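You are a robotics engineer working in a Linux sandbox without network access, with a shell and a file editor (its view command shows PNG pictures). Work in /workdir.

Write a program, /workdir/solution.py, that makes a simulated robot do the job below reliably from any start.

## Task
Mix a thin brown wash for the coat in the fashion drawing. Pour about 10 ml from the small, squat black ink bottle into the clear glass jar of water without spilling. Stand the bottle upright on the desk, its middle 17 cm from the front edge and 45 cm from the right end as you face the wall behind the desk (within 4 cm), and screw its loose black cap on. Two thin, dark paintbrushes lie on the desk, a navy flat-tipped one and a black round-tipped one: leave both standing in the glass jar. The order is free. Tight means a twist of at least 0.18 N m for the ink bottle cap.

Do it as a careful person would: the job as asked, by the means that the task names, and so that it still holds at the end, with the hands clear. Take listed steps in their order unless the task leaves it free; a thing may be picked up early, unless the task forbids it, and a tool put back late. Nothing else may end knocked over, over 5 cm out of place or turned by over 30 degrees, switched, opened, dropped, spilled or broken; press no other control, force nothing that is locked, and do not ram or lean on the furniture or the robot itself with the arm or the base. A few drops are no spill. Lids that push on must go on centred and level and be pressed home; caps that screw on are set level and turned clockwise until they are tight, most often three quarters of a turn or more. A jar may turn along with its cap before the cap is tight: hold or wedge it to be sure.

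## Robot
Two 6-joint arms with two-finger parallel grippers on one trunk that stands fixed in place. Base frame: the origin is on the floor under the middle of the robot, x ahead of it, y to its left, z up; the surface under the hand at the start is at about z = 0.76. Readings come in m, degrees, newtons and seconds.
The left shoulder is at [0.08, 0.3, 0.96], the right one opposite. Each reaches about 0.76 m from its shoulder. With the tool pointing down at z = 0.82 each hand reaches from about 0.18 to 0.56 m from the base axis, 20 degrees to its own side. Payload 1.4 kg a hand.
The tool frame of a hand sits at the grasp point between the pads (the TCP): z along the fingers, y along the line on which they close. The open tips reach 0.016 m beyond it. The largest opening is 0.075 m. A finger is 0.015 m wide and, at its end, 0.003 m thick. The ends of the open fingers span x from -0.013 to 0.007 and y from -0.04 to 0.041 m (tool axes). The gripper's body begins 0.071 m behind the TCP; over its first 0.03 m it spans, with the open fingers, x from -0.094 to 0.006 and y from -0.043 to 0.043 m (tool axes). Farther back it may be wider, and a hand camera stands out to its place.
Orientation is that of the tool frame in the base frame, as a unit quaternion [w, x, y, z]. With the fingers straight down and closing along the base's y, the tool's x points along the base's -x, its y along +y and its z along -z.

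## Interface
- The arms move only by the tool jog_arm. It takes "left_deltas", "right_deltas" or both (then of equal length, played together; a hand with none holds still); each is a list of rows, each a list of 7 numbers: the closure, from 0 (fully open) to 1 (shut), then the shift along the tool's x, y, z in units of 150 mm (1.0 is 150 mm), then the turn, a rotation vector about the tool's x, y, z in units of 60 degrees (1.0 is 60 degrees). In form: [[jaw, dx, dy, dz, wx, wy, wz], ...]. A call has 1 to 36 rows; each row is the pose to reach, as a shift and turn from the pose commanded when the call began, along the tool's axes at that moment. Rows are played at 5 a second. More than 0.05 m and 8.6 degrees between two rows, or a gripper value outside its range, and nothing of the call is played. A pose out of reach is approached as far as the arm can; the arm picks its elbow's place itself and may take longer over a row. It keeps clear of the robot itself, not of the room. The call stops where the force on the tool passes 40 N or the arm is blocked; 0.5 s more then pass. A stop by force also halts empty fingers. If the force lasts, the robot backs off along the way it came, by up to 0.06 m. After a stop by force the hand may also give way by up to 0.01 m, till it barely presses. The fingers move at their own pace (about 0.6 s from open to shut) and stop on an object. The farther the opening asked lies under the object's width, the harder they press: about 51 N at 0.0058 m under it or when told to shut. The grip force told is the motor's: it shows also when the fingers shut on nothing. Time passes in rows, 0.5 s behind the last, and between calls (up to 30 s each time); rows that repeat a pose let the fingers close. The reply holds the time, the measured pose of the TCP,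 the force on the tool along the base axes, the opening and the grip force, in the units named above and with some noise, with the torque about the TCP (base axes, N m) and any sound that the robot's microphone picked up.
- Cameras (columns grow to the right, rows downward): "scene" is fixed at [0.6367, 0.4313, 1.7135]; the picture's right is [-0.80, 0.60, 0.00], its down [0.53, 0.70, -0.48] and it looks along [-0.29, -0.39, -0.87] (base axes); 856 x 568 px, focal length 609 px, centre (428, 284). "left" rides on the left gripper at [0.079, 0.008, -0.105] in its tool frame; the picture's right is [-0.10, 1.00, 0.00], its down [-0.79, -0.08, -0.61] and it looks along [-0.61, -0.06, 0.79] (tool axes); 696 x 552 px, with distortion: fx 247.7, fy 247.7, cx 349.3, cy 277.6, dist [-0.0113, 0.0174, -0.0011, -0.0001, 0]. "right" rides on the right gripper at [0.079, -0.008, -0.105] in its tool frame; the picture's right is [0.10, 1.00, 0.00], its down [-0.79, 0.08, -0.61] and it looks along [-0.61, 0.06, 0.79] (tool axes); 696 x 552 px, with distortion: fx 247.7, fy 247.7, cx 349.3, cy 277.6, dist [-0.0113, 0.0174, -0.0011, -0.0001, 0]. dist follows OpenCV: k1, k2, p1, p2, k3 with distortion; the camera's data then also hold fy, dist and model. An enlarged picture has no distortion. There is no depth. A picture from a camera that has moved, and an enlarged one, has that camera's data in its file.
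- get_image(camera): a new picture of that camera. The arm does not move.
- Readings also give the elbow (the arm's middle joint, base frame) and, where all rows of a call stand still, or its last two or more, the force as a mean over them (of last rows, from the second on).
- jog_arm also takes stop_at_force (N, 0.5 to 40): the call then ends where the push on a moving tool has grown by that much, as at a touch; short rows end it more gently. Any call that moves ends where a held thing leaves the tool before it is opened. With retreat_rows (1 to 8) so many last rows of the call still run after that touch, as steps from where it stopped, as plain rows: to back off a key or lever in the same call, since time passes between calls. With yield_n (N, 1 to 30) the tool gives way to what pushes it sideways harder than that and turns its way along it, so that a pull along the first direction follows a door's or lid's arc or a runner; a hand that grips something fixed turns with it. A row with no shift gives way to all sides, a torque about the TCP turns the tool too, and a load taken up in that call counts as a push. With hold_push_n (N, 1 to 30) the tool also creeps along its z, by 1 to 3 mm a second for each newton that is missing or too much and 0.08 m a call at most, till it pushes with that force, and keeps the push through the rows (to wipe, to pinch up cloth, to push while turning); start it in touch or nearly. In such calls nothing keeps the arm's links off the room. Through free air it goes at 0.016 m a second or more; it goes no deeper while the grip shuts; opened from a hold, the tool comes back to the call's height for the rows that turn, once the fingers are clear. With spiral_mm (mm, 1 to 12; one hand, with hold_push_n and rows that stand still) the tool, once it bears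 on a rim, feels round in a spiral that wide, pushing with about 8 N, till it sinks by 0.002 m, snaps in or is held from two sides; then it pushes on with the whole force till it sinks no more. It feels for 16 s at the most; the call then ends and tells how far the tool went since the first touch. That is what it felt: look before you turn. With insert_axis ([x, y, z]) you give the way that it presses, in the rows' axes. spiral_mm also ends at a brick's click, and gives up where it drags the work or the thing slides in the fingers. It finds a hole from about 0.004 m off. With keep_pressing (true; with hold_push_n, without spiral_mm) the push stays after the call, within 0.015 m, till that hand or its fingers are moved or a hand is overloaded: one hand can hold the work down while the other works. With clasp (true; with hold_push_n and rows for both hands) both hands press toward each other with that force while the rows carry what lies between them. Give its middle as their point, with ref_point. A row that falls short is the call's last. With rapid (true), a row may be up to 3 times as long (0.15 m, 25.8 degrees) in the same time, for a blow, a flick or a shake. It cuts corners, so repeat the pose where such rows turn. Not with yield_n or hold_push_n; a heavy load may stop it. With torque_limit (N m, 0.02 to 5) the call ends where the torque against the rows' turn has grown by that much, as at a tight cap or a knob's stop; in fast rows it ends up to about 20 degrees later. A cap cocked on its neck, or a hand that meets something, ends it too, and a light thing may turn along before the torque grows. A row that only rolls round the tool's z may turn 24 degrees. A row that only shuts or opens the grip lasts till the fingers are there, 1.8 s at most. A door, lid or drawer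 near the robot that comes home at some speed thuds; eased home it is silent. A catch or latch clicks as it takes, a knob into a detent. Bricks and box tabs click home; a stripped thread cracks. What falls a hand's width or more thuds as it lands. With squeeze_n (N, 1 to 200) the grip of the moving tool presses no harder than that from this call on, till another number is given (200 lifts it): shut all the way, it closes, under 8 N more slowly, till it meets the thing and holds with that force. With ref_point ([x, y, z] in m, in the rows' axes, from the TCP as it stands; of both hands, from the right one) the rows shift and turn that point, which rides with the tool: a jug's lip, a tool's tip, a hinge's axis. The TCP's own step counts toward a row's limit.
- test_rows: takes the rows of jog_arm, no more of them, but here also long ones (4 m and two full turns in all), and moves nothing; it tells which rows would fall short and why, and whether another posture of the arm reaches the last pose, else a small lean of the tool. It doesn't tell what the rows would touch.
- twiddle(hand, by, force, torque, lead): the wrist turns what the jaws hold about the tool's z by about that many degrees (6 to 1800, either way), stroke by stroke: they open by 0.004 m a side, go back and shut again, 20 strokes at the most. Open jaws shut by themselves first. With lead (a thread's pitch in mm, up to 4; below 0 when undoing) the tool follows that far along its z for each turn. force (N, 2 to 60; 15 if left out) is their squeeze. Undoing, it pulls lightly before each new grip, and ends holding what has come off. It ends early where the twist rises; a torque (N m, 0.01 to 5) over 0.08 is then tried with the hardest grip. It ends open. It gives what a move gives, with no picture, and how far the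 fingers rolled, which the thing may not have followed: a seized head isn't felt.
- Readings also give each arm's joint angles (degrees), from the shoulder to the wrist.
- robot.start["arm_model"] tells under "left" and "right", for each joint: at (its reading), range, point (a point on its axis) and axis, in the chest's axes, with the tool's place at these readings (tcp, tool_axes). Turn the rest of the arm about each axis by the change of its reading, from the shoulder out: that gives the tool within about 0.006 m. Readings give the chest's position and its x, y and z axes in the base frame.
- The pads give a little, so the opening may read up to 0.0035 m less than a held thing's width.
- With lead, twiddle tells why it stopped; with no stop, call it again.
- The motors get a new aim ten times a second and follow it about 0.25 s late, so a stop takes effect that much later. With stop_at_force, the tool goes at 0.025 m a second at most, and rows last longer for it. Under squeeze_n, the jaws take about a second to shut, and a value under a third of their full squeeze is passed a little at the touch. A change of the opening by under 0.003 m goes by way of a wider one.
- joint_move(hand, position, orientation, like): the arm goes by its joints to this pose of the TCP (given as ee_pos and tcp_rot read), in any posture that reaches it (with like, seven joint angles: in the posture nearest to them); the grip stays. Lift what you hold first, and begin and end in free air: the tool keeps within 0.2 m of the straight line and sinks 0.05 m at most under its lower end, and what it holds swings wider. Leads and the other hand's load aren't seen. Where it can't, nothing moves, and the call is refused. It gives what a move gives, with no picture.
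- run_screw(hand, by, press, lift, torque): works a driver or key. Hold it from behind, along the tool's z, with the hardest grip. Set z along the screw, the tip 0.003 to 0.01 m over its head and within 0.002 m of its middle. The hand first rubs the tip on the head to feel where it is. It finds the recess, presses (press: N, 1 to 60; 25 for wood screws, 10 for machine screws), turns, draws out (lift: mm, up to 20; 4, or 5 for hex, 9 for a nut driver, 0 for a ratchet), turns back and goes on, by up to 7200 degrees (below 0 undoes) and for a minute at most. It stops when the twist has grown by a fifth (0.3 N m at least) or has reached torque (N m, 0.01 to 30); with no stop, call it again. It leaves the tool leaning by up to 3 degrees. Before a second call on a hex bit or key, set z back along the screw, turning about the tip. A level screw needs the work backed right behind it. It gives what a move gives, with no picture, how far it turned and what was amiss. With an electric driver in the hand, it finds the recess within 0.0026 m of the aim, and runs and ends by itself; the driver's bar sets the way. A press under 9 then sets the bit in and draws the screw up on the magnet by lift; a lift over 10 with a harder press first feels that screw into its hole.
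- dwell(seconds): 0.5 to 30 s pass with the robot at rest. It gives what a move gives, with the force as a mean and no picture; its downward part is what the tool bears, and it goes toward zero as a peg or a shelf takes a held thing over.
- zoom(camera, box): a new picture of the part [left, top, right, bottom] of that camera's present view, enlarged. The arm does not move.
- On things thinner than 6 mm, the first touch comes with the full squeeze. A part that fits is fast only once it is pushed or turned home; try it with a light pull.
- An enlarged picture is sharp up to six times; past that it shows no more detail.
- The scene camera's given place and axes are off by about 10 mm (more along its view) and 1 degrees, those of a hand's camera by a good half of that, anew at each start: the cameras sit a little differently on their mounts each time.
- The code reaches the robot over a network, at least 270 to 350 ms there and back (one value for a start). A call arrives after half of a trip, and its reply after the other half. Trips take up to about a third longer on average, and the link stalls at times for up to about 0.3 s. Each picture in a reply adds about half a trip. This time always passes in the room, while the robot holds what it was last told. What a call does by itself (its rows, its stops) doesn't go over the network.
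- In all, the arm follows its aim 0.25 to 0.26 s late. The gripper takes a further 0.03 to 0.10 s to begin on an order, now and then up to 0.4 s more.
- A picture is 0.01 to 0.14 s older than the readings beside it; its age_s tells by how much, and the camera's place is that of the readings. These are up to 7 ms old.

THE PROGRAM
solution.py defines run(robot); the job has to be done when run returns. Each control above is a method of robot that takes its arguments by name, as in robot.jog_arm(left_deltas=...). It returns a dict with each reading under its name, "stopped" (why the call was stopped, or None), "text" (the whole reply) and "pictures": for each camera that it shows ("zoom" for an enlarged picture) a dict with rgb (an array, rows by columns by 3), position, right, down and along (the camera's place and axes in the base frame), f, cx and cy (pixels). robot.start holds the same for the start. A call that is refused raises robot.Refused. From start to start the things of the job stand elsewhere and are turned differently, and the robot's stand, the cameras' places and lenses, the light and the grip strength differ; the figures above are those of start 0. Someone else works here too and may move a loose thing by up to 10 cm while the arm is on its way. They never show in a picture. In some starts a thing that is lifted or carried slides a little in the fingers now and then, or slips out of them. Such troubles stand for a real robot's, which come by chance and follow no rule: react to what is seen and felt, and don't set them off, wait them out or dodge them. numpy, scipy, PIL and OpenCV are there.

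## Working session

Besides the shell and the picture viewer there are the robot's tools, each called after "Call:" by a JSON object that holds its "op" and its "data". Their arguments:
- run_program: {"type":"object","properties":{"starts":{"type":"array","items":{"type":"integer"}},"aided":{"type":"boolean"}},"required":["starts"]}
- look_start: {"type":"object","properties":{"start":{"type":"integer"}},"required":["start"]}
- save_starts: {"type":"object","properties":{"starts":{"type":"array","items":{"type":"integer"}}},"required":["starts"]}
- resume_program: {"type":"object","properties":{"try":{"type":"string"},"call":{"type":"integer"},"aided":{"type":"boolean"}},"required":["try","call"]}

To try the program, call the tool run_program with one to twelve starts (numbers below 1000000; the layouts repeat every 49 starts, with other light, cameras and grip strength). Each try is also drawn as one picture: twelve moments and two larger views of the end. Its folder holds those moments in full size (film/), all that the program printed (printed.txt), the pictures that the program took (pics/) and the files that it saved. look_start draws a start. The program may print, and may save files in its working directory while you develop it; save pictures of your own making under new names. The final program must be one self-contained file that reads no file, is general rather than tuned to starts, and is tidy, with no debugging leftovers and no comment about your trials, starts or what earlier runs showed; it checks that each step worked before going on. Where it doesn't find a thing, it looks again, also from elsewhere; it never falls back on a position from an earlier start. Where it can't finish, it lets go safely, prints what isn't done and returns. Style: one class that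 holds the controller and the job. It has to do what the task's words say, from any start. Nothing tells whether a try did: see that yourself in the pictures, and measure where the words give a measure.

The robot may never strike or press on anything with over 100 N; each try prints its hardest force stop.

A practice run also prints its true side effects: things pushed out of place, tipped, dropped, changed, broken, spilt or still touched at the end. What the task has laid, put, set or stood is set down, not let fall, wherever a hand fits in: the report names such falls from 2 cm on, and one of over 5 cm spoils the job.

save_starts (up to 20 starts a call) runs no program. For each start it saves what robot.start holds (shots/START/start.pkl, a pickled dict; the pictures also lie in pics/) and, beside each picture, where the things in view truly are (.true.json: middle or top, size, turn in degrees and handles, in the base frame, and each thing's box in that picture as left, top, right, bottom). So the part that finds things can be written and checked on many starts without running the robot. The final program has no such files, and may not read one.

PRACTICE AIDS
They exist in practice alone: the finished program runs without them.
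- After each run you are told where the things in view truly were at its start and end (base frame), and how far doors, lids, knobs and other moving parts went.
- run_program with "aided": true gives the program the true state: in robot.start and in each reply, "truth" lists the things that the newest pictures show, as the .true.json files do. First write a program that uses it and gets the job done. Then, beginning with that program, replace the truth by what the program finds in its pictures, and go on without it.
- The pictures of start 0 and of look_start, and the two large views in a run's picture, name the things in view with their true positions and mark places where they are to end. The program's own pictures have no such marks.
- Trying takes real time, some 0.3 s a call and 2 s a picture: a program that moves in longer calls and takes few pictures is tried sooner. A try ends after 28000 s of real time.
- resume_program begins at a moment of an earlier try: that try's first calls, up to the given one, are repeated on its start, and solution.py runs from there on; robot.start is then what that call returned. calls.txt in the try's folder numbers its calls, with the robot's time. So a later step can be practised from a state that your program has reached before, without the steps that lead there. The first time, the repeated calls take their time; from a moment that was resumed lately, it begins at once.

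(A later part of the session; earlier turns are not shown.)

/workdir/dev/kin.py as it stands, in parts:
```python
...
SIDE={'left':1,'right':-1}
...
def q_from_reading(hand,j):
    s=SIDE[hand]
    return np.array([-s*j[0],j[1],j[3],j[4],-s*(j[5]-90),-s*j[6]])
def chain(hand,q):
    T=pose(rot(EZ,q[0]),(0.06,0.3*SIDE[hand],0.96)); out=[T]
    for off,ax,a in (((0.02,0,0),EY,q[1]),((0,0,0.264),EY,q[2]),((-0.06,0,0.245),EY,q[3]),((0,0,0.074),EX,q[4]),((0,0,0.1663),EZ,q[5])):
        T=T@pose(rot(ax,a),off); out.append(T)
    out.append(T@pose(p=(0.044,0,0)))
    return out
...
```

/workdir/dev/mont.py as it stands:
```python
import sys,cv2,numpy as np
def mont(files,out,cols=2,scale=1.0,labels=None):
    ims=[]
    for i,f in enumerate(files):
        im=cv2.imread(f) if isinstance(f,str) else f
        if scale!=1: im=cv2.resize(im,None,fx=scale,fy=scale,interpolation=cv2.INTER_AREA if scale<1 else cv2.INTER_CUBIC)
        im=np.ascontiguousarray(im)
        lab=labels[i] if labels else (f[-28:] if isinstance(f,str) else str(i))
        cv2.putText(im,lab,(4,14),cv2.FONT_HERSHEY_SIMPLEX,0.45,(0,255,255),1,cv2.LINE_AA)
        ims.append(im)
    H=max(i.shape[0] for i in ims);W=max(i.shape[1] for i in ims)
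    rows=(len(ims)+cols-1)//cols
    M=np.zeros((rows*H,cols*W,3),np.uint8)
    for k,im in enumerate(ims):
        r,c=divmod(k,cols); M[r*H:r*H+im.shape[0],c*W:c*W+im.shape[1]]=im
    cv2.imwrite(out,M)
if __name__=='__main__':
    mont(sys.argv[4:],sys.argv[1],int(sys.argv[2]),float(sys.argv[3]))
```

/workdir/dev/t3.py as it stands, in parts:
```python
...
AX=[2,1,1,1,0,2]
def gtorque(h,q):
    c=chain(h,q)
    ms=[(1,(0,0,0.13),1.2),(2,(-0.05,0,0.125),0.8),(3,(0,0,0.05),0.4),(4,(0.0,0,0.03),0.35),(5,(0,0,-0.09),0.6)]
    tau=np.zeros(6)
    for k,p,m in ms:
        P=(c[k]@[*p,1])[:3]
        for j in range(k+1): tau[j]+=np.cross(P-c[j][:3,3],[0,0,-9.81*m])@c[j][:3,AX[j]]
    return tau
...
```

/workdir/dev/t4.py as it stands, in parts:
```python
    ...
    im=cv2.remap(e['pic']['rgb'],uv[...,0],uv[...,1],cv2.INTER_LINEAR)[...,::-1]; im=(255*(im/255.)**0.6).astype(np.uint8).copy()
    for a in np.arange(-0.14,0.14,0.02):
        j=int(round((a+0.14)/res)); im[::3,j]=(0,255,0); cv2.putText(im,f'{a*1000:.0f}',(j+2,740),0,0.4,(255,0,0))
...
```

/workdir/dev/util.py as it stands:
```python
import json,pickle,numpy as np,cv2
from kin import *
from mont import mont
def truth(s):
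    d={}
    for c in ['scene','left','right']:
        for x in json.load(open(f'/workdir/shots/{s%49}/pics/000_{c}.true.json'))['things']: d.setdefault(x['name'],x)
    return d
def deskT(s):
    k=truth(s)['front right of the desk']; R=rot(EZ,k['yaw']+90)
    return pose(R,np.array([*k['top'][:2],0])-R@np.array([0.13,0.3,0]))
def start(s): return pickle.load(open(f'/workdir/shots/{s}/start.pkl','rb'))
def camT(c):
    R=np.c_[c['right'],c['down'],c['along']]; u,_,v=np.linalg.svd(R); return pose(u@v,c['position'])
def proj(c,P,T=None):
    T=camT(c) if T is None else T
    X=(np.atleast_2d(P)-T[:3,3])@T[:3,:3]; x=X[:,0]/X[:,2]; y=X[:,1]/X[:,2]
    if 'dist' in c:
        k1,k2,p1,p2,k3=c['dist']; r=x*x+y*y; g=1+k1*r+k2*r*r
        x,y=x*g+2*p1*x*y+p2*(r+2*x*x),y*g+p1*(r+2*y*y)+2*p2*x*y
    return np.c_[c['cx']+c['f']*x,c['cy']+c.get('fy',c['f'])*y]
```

View /workdir/view/a.png

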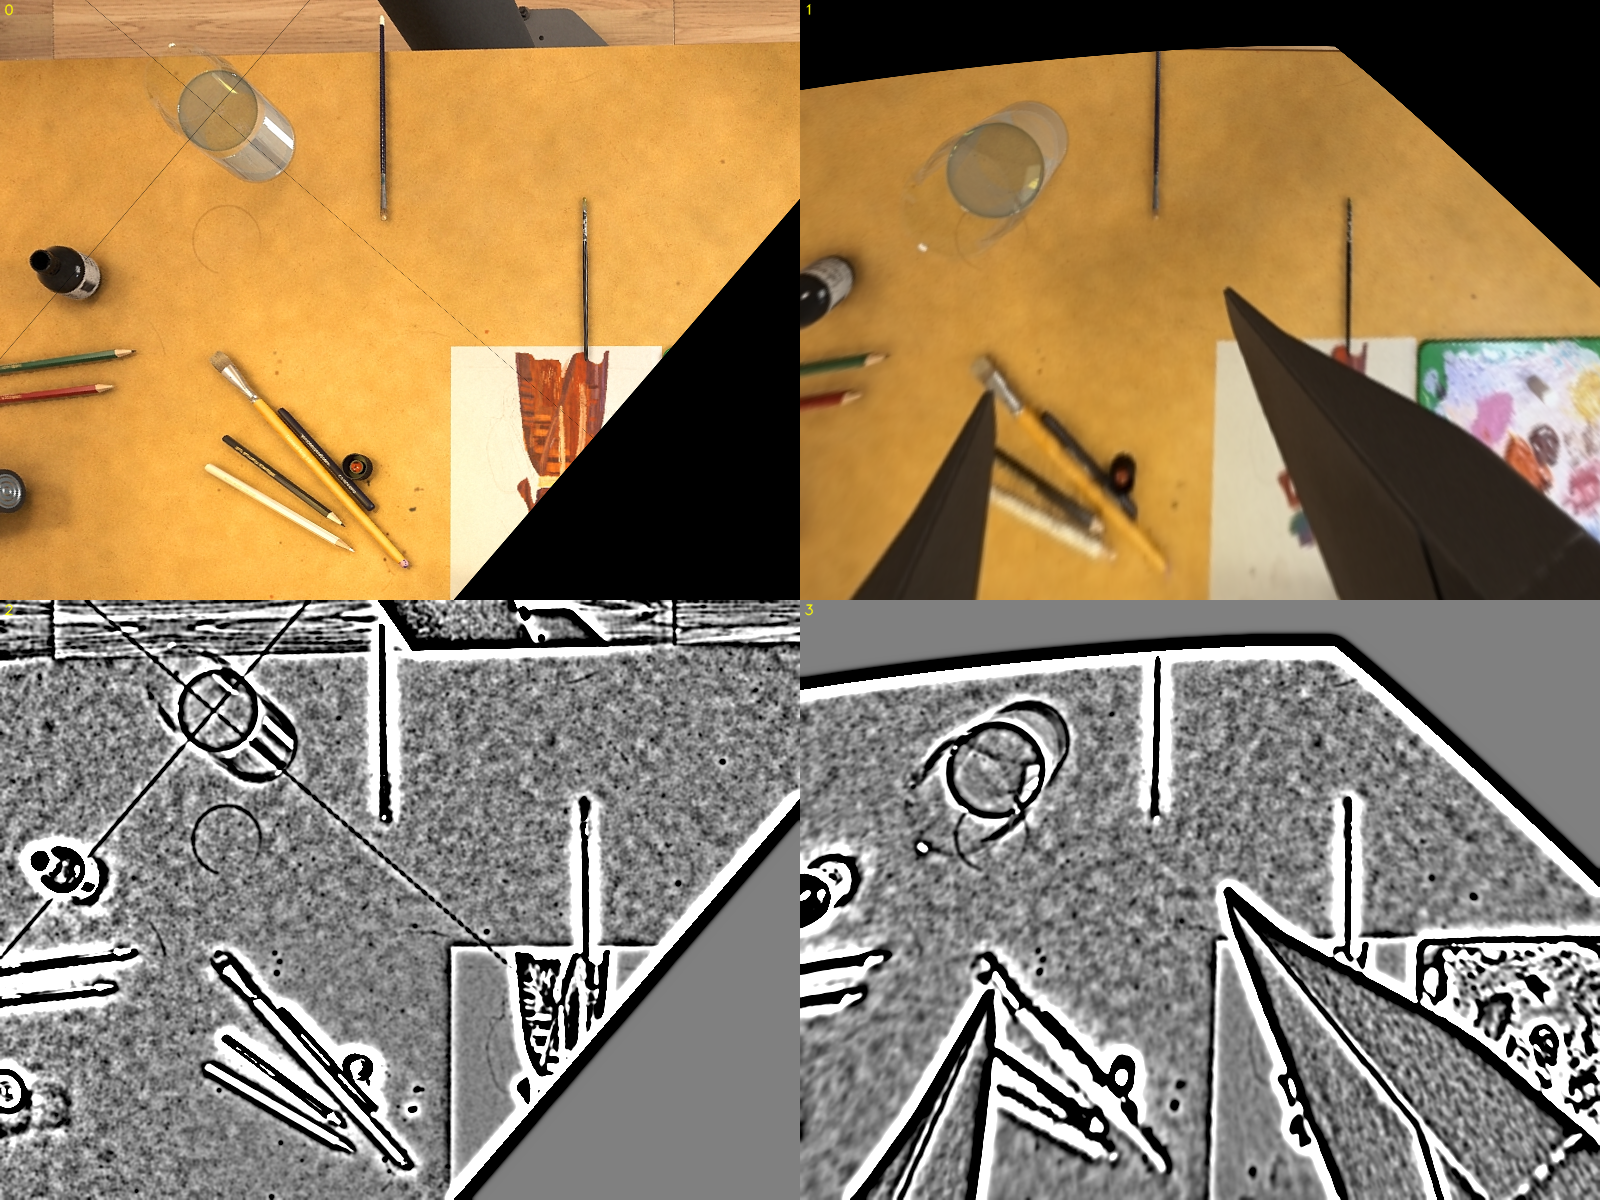

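```bash
cd /workdir; sed -i 's/np.arange(-0.14,0.14,0.02)/np.arange(-0.14,0.13,0.02)/' dev/t4.py; rm view/a.png; python3 dev/t4.py
```

```text
[ 0.007  0.759 -0.042] (549, 696, 3) 737.7
[ 0.007  0.761 -0.042] (549, 696, 3) 737.7
[-0.77   0.009 -0.059] (549, 696, 3) 737.7
[-0.77   0.009 -0.059] (549, 696, 3) 737.7
```

View /workdir/view/a.png

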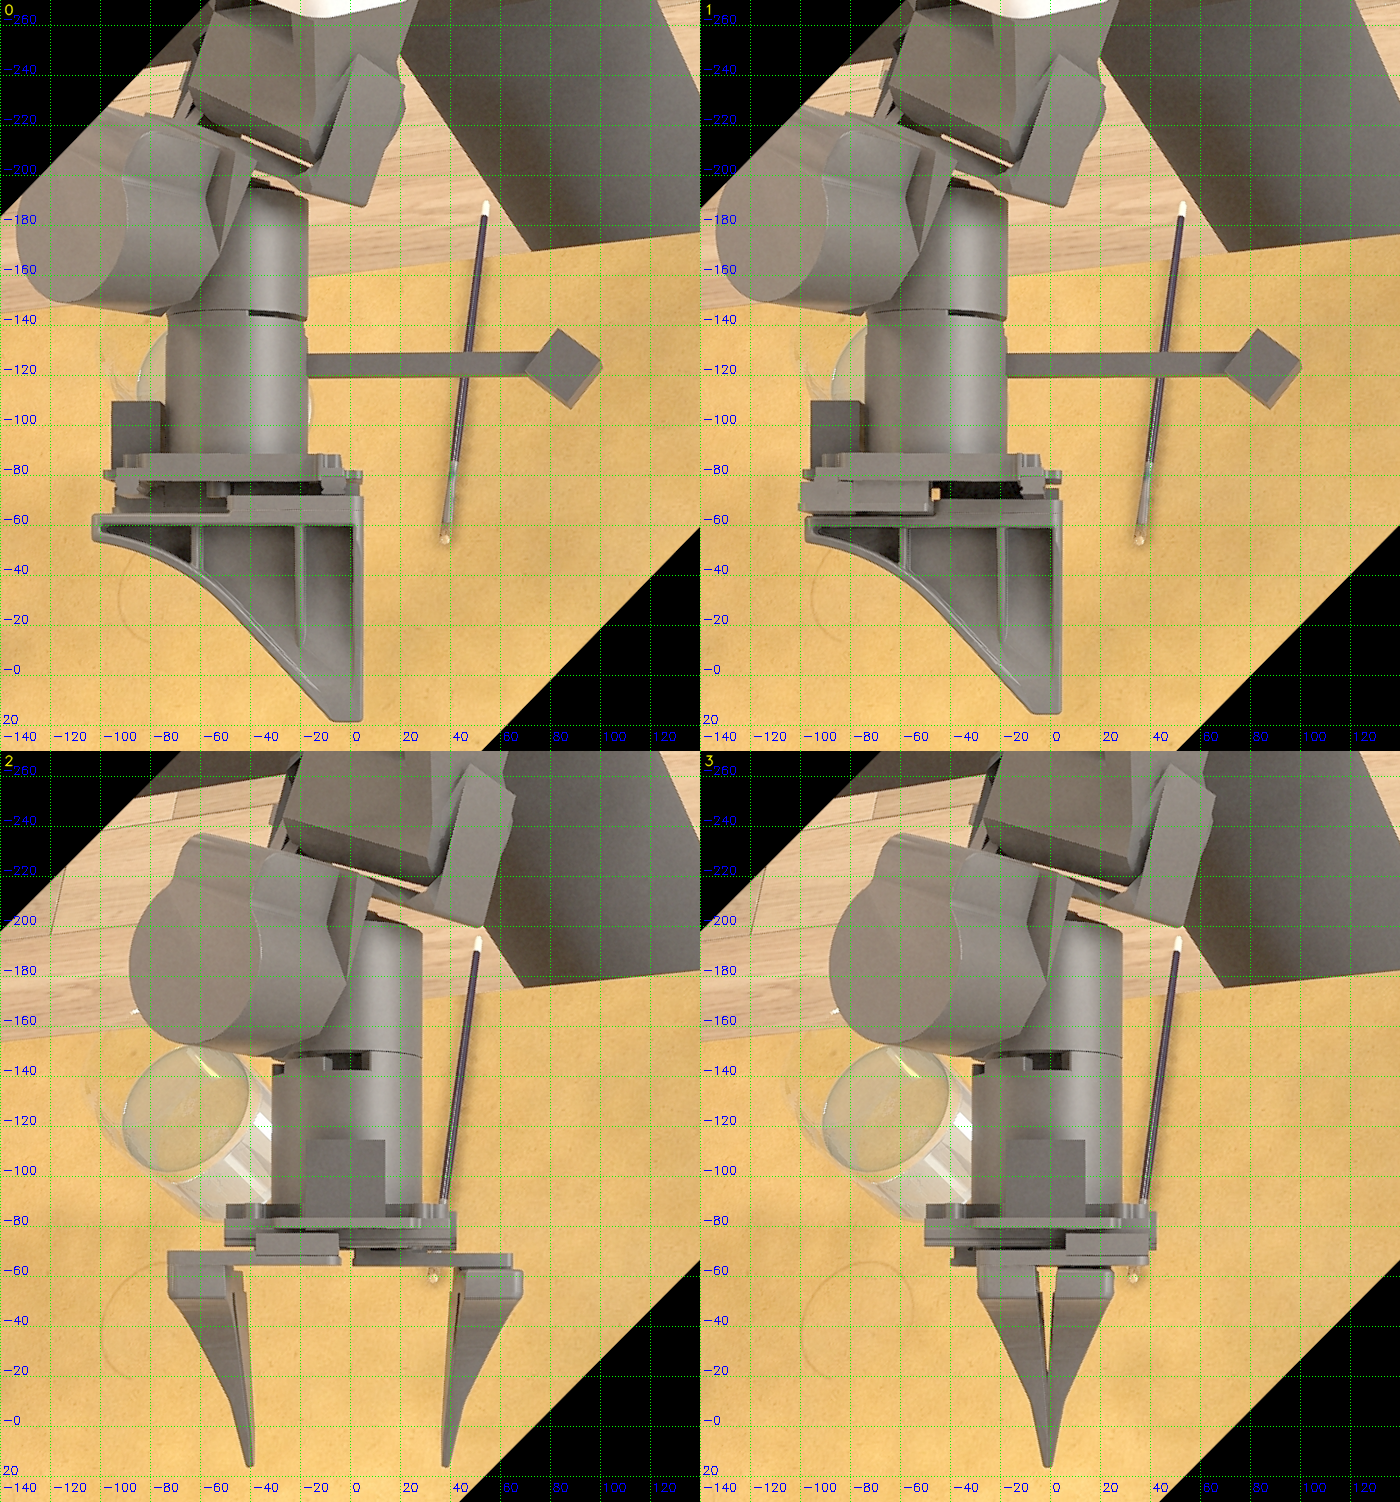

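View /workdir/view/b.png

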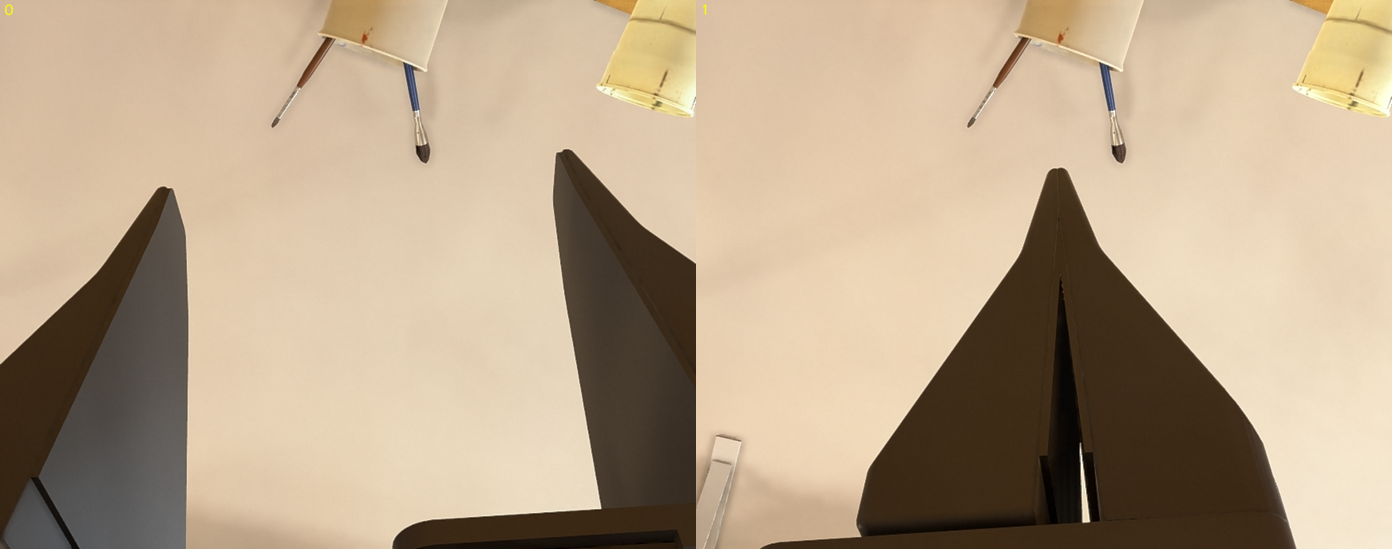

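```bash
cd /workdir; cat > dev/t5.py <<'E'
import sys,time; sys.path.insert(0,'dev')
from reg import *
from t3 import gtorque,mount,AX
np.set_printoptions(suppress=True,linewidth=190)
for run in ['005_start2','005_start7','005_start15']:
    out=pickle.load(open(f'runs/{run}/ba.pkl','rb'))['out']; prev={h:np.array([SIDE[h]*55,10,90,60,0,0.]) for h in SIDE}
    for hh in SIDE:
        E=[];TAU=[];G=[];D=[]
        for o in out:
            h=o['hand']
            if h!=hh: continue
            q=q_from_reading(h,o['r'][h+'_joint angles']); c=chain(h,q); p=c[-1][:3,3]; F=np.array(o['r'][h+'_mean force']); M=np.array(o['r'][h+'_torque'])
            if o['qc'][2]>40:
                TAU.append([c[j][:3,AX[j]]@(M+np.cross(p-c[j][:3,3],F)) for j in range(6)]); E.append(o['qc']-q); G.append(gtorque(h,q)); D.append(o['qc']-prev[h])
            prev[h]=o['qc']
        E,TAU,G,D=map(np.array,(E,TAU,G,D))
        k=(E*TAU).sum(0)/(E*E).sum(0); print(run,hh,'Nm/deg',k.round(3),'res',(TAU-k*E).std(0).round(2))
        b=[];m=[];sd=[]
        for j in range(6):
            ok=np.abs(D[:,j])>3; A=np.c_[np.sign(D[ok,j]),np.ones(ok.sum())]; x=np.linalg.lstsq(A,E[ok,j],rcond=None)[0]; b.append(x[0]); m.append(x[1]); sd.append((E[ok,j]-A@x).std())
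        print('    band',np.round(b,2),'mean',np.round(m,2),'sd',np.round(sd,2))
E
python3 dev/t5.py
```

```text
005_start2 left Nm/deg [-0.647  0.539 -1.321  1.46  -0.066  0.114] res [0.19 0.31 0.66 0.68 0.09 0.08]
    band [0.14 0.59 0.54 0.35 0.19 0.26] mean [ 0.04  0.06 -0.29  0.11  0.    0.05] sd [0.11 0.24 0.29 0.24 0.12 0.2 ]
005_start2 right Nm/deg [-0.284  0.339 -1.675  0.417 -0.123 -0.028] res [0.24 0.34 0.74 0.87 0.08 0.11]
    band [0.2  0.68 0.45 0.34 0.31 0.29] mean [ 0.01 -0.04 -0.06 -0.02 -0.    0.07] sd [0.17 0.2  0.34 0.22 0.12 0.17]
005_start7 left Nm/deg [-0.432  0.394 -1.754  1.207 -0.034  0.056] res [0.23 0.4  0.95 0.78 0.1  0.1 ]
    band [0.15 0.63 0.41 0.35 0.28 0.24] mean [ 0.05 -0.16  0.01 -0.03  0.02  0.09] sd [0.13 0.19 0.28 0.24 0.12 0.15]
005_start7 right Nm/deg [-0.509  0.536 -2.231  0.838 -0.064 -0.136] res [0.19 0.28 0.7  0.79 0.09 0.11]
    band [0.14 0.5  0.35 0.27 0.32 0.41] mean [-0.01 -0.06 -0.06 -0.02  0.02 -0.01] sd [0.13 0.15 0.21 0.18 0.11 0.19]
005_start15 left Nm/deg [-0.59   0.485 -2.287  1.172 -0.102 -0.011] res [0.15 0.39 0.58 0.77 0.08 0.11]
    band [0.15 0.6  0.37 0.31 0.35 0.25] mean [ 0.01 -0.04 -0.09 -0.02 -0.04 -0.02] sd [0.08 0.14 0.22 0.18 0.1  0.16]
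005_start15 right Nm/deg [-0.753  0.367 -2.109  1.388 -0.128 -0.044] res [0.15 0.27 0.46 0.63 0.08 0.11]
    band [0.15 0.67 0.44 0.31 0.25 0.33] mean [-0.04  0.02 -0.06 -0.03 -0.05 -0.03] sd [0.06 0.15 0.23 0.21 0.15 0.15]
```

```bash
cd /workdir; mkdir -p src; cat > src/10_head.py <<'E'
"""Mix an ink wash: pour the ink, cap the bottle and stand it at its place, stand two brushes in the jar.

The arms' readings are off by degrees, so the job begins with a survey: the hand cameras are located against
the grain of the desk as the scene camera sees it, which calibrates all cameras and both arms in one frame.
Lengths are in metres, angles in degrees, poses are 4 x 4 matrices in the base frame.
"""
from types import SimpleNamespace

import cv2
import numpy as np
from scipy import ndimage
from scipy.optimize import least_squares
from scipy.spatial.transform import Rotation

EX, EY, EZ = np.eye(3)
DESK = 0.76

# The robot.
SIDE = {'left': 1, 'right': -1}
OTHER = {'left': 'right', 'right': 'left'}
LINKS = (((0.02, 0, 0), EY), ((0, 0, 0.264), EY), ((-0.06, 0, 0.245), EY), ((0, 0, 0.074), EX), ((0, 0, 0.1663), EZ))
JOINT_AXES = (2, 1, 1, 1, 0, 2)
TCP_OFFSET = 0.044
LIMITS = np.array([[-120, 120], [-88, 118], [20, 175], [-88, 88], [-88, 88], [-118, 118]], float)
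FRICTION = np.array([0.15, 0.6, 0.43, 0.32, 0.28, 0.3])      # how far a joint rests short of its aim
SAG = np.array([0, 0.07, 0.05, 0.5, 0.3, 0])                 # unread bending per N m of gravity
PLAY = np.array([0, 0.05, 0.0, 0.12, 0.04, 0])               # unread play that gravity takes up
MASSES = ((1, (0, 0, 0.13), 1.2), (2, (-0.05, 0, 0.125), 0.8), (3, (0, 0, 0.05), 0.4), (4, (0, 0, 0.03), 0.35),
          (5, (0, 0, -0.09), 0.6))
OPEN = 0.075
TIP = 0.016
E
cat > src/20_geom.py <<'E'


# ---------------------------------------------------------------- geometry

def unit(v):
    v = np.asarray(v, float)
    return v / np.linalg.norm(v, axis=-1, keepdims=True)


def rot(axis, angle):
    """Rotation matrices about one axis, for any array of angles."""
    k = np.cross(np.eye(3), unit(axis))
    a = np.radians(np.asarray(angle, float))[..., None, None]
    return np.eye(3) + np.sin(a) * k + (1 - np.cos(a)) * (k @ k)


def turn_of(R):
    return np.degrees(Rotation.from_matrix(R).as_rotvec())


def turned(vector):
    return Rotation.from_rotvec(np.radians(vector)).as_matrix()


def pose(R=np.eye(3), p=np.zeros(3)):
    R, p = np.asarray(R, float), np.asarray(p, float)
    T = np.zeros(np.broadcast_shapes(R.shape[:-2], p.shape[:-1]) + (4, 4))
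    T[..., :3, :3], T[..., :3, 3], T[..., 3, 3] = R, p, 1
    return T


def inv(T):
    Rt = np.swapaxes(T[..., :3, :3], -1, -2)
    return pose(Rt, -(Rt @ T[..., :3, 3:])[..., 0])


def apply(T, points):
    """Carries a point, or rows of points, by one pose or by many."""
    points = np.asarray(points, float)
    if points.ndim == 1:
        return T[..., :3, :3] @ points + T[..., :3, 3]
    return points @ np.swapaxes(T[..., :3, :3], -1, -2) + T[..., None, :3, 3]


def shifted(T, step):
    return pose(p=step) @ T


def pivot(R, point):
    return pose(p=point) @ pose(R) @ pose(p=-np.asarray(point, float))


def between(A, B, n):
    """n + 1 poses from A to B, on a straight line."""
    t = np.linspace(0, 1, n + 1)[:, None]
    return pose(turned(t * turn_of(B[:3, :3] @ A[:3, :3].T)) @ A[:3, :3], A[:3, 3] + t * (B[:3, 3] - A[:3, 3]))


def leaning(heading, lean):
    """Tool axes with the fingers down, closing level, and leaning toward a heading, the camera behind them."""
    return rot(EZ, heading) @ rot(EY, 180 - np.asarray(lean, float))


def heading_of(v):
    return np.degrees(np.arctan2(v[..., 1], v[..., 0]))


def wrap(angle):
    return (angle + 180) % 360 - 180


def grid(*axes):
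    return [a.ravel() for a in np.meshgrid(*axes, indexing='ij')]


def on_desk(xy, height=0.0):
    xy = np.asarray(xy, float)[..., :2]
    return np.concatenate([xy, np.full(xy.shape[:-1] + (1,), DESK + height)], -1)


# ---------------------------------------------------------------- the arms

def shoulder(hand):
    return np.array([0.06, 0.3 * SIDE[hand], 0.96])


def chain(hand, q):
    """The frames of the six joints and of the TCP."""
    q = np.asarray(q, float)
    frames = [pose(rot(EZ, q[..., 0]), shoulder(hand))]
    for j, (offset, axis) in enumerate(LINKS):
        frames.append(frames[-1] @ pose(rot(axis, q[..., j + 1]), offset))
    return frames + [frames[-1] @ pose(p=TCP_OFFSET * EX)]


def forward(hand, q):
    return chain(hand, q)[-1]


def inverse(hand, T):
    """Joint angles, elbow up, for poses of the TCP; NaN where the arm is too short."""
    R = T[..., :3, :3]
    w = T[..., :3, 3] - TCP_OFFSET * R[..., 0] - LINKS[4][0][2] * R[..., 2] - shoulder(hand)
    q1 = heading_of(w)
    L = rot(EZ, -q1) @ R
    q5 = -np.degrees(np.arcsin(np.clip(L[..., 1, 2], -1, 1)))
    pitch = np.arctan2(L[..., 0, 2], L[..., 2, 2])
    q6 = heading_of((rot(EX, -q5) @ rot(EY, -np.degrees(pitch)) @ L)[..., 0])
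    r = np.hypot(w[..., 0], w[..., 1]) - LINKS[0][0][0] - LINKS[3][0][2] * np.sin(pitch)
    h = w[..., 2] - LINKS[3][0][2] * np.cos(pitch)
    a, b = LINKS[1][0][2], np.linalg.norm(LINKS[2][0])
    c = (r * r + h * h - a * a - b * b) / (2 * a * b)
    bend = np.arccos(np.where(np.abs(c) <= 1, c, np.nan))
    q2 = np.degrees(np.arctan2(r, h) - np.arctan2(b * np.sin(bend), a + b * c))
    q3 = np.degrees(bend + np.arctan2(-LINKS[2][0][0], LINKS[2][0][2]))
    return np.stack([q1, q2, q3, wrap(np.degrees(pitch) - q2 - q3), q5, q6], -1)


def joint_room(q):
    """Degrees left to the nearest joint end."""
    return np.nan_to_num(np.minimum(q - LIMITS[:, 0], LIMITS[:, 1] - q).min(-1), nan=-99)


def sag(hand, q):
    """The bending under the arm's own weight that the joint readings miss."""
    frames = chain(hand, q)
    torque = np.zeros(np.shape(q))
    for link, centre, mass in MASSES:
        point = apply(frames[link], centre)
        for j in range(1, link + 1):
            moment = np.cross(point - frames[j][..., :3, 3], -9.81 * mass * EZ)
            torque[..., j] += (moment * frames[j][..., :3, JOINT_AXES[j]]).sum(-1)
    return SAG * torque + PLAY * np.tanh(torque / 0.02)


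def camera_mount(hand):
    along = unit([-0.6096, -0.0597 * SIDE[hand], 0.7905])
    right = np.array([-0.0975 * SIDE[hand], 0.9952, 0])
    right = unit(right - along * (along @ right))
    return pose(np.c_[right, np.cross(along, right), along], (0.0793, 0.0078 * SIDE[hand], -0.105))


def finger_points(opening):
    """Points all over the two wedge-shaped fingers, in the tool frame."""
    points = []
    for z in (0.016, 0.009, 0.0, -0.01, -0.024, -0.038, -0.054):
        back = np.interp(z, (-0.054, -0.038, 0.016), (-0.096, -0.058, -0.007))
        thick = np.interp(z, (-0.052, -0.01, 0.016), (0.027, 0.0065, 0.003))
        for x in np.linspace(back, 0.006, 2 + int((0.006 - back) / 0.016)):
            points += [(x, s * (opening / 2 + t), z) for s in (-1, 1) for t in (0, thick)]
    return np.array(points)


def hand_balls(hand, opening):
    """The hand as balls (x, y, z, radius) in the tool frame: fingers, body, motor and camera."""
    fingers = finger_points(opening)
    balls = [(x, y, -0.077, 0.013) for x in np.linspace(-0.088, -0.003, 5) for y in np.linspace(-0.034, 0.034, 4)]
    balls += [(x, s * (opening / 2 + 0.02), -0.063, 0.01) for x in np.linspace(-0.09, 0, 5) for s in (-1, 1)]
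    balls += [(-0.044, 0, z, 0.032) for z in (-0.11, -0.135, -0.16)] + [(-0.084, 0, -0.098, 0.018)]
    balls += [(x, 0.004 * SIDE[hand], -0.124, 0.009) for x in np.linspace(-0.005, 0.065, 6)]
    balls += [(0.0865, (0.008 + y) * SIDE[hand], -0.123, 0.0165) for y in (-0.005, 0.005)]
    return np.r_[np.c_[fingers, np.zeros(len(fingers))], balls]


ARM_BALLS = ((4, (-0.035, 0, 0), 0.04), (4, (-0.072, 0, 0), 0.04), (3, (0, 0, 0), 0.05), (3, (0, 0, 0.035), 0.045),
             (2, (-0.06, 0, 0.19), 0.04), (2, (-0.06, 0, 0.14), 0.04), (2, (-0.06, 0, 0.09), 0.042),
             (2, (-0.05, 0, 0.04), 0.05), (2, (0, 0, 0), 0.055))


def post_distance(points, centre, radius, top):
    """Distance to an upright cylinder that stands on the desk."""
    out = np.hypot(points[..., 0] - centre[0], points[..., 1] - centre[1]) - radius
    up = points[..., 2] - top
    return np.hypot(np.maximum(out, 0), np.maximum(up, 0)) + np.minimum(np.maximum(out, up), 0)


def box_distance(points, low, high):
    d = np.maximum(np.asarray(low) - points, points - np.asarray(high))
    return np.linalg.norm(np.maximum(d, 0), axis=-1) + np.minimum(d.max(-1), 0)
E
cat > dev/t6.py <<'E'
import sys; sys.path.insert(0,'dev')
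from util import *
import glob
# desk colour statistics in all start pictures
rows=[]
for s in range(52):
    st=start(s); D=deskT(s); o=[]
    for cam in ['scene','left','right']:
        c=st['pictures'][cam]
        P=np.stack(np.meshgrid(np.arange(0.03,0.3,0.02),np.arange(0.05,1.1,0.02),[0.76]),-1).reshape(-1,3)@D[:3,:3].T+D[:3,3]
        z=(P-c['position'])@c['along']; uv=proj(c,P).round().astype(int); H,W=c['rgb'].shape[:2]
        ok=(z>0.05)&(uv[:,0]>=0)&(uv[:,0]<W)&(uv[:,1]>=0)&(uv[:,1]<H)
        if cam!='scene': ok&=uv[:,1]<250
        f=cv2.GaussianBlur(c['rgb'],(0,0),1)[uv[ok,1],uv[ok,0]].astype(float)+4; l=np.log(f); a=l[:,0]-l[:,1]; b=l[:,1]-l[:,2]; g=b>0.5
        if g.sum()<10: o.append([np.nan]*7); continue
        o.append([*np.percentile(a[g],[5,50,95]),*np.percentile(b[g],[5,50,95]),np.median(f[g,0])])
    rows.append(o)
rows=np.array(rows); np.set_printoptions(suppress=True,linewidth=150)
for k in range(3): print(np.nanmin(rows[:,k],0).round(2),np.nanmedian(rows[:,k],0).round(2),np.nanmax(rows[:,k],0).round(2))
# floor
fl=[]
for s in range(52):
    c=start(s)['pictures']['scene']; D=deskT(s)
    P=np.stack(np.meshgrid(np.arange(-0.1,-0.03,0.02),np.arange(0.0,1.3,0.02),[0.76]),-1).reshape(-1,3)@D[:3,:3].T+D[:3,3]
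    uv=proj(c,P).round().astype(int); H,W=c['rgb'].shape[:2]; ok=(uv[:,0]>=0)&(uv[:,0]<W)&(uv[:,1]>=0)&(uv[:,1]<H)
    f=cv2.GaussianBlur(c['rgb'],(0,0),1)[uv[ok,1],uv[ok,0]].astype(float)+4; l=np.log(f); a=l[:,0]-l[:,1]; b=l[:,1]-l[:,2]; g=(a>0.2)&(f[:,0]>70)
    if g.sum()>10: fl.append([*np.percentile(a[g],[5,50,95]),*np.percentile(b[g],[5,50,95]),np.median(b[g])/rows[s,0,4]])
print(np.min(fl,0).round(2),np.max(fl,0).round(2))
# robot shelf: carve dark pixels
g=np.stack(np.meshgrid(np.arange(-0.2,0.25,0.005),np.arange(-0.5,0.5,0.005),np.arange(0.78,0.95,0.005),indexing='ij'),-1); P=g.reshape(-1,3)
vote=np.zeros(len(P));n=np.zeros(len(P))
for s in range(52):
    c=start(s)['pictures']['scene']; uv=proj(c,P).round().astype(int); im=c['rgb'].astype(float)+4; m=np.log(im[...,0]/im[...,2])<0.45
    ok=(uv[:,0]>=0)&(uv[:,0]<856)&(uv[:,1]>=0)&(uv[:,1]<568); n+=ok; vote[ok]+=m[uv[ok,1],uv[ok,0]]
Q=P[(vote>=0.85*n)&(n>15)]
for z in np.unique(Q[:,2])[::3]:
    q=Q[Q[:,2]==z]; print(round(z,3),len(q),q.min(0)[:2].round(3),q.max(0)[:2].round(3))
E
python3 dev/t6.py 2>&1 | grep -v Warn
```

```text
  z=(P-c['position'])@c['along']; uv=proj(c,P).round().astype(int); H,W=c['rgb'].shape[:2]
[  0.23   0.29   0.33   0.52   0.68   0.77 140.  ] [  0.3    0.35   0.4    0.64   0.76   0.83 208.  ] [  0.36   0.44   0.47   0.72   0.82   0.89 239.  ]
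[  0.22   0.26   0.29   0.6    0.69   0.74 136.  ] [  0.3    0.33   0.35   0.67   0.74   0.8  201.  ] [  0.35   0.38   0.4    0.76   0.83   0.87 248.5 ]
[  0.26   0.3    0.32   0.59   0.73   0.78 144.  ] [  0.33   0.36   0.39   0.65   0.78   0.83 201.  ] [  0.42   0.44   0.47   0.79   0.84   0.9  233.5 ]
[0.2  0.21 0.24 0.16 0.26 0.28 0.36] [0.29 0.36 0.41 0.35 0.46 0.83 0.63]
0.78 6275 [-0.15 -0.43] [0.085 0.425]
0.795 6409 [-0.13  -0.435] [0.095 0.425]
0.81 6469 [-0.115 -0.44 ] [0.11  0.425]
0.825 6543 [-0.11 -0.43] [0.125 0.425]
0.84 6548 [-0.09 -0.43] [0.14  0.425]
0.855 6396 [-0.085 -0.43 ] [0.15  0.425]
0.87 6026 [-0.085 -0.425] [0.16  0.415]
0.885 5546 [-0.08  -0.415] [0.17 0.41]
0.9 4929 [-0.075 -0.395] [0.18  0.405]
0.915 4255 [-0.2 -0.5] [0.19  0.395]
0.93 3626 [-0.2 -0.5] [0.2  0.38]
0.945 3241 [-0.19 -0.5 ] [0.215 0.365]
```

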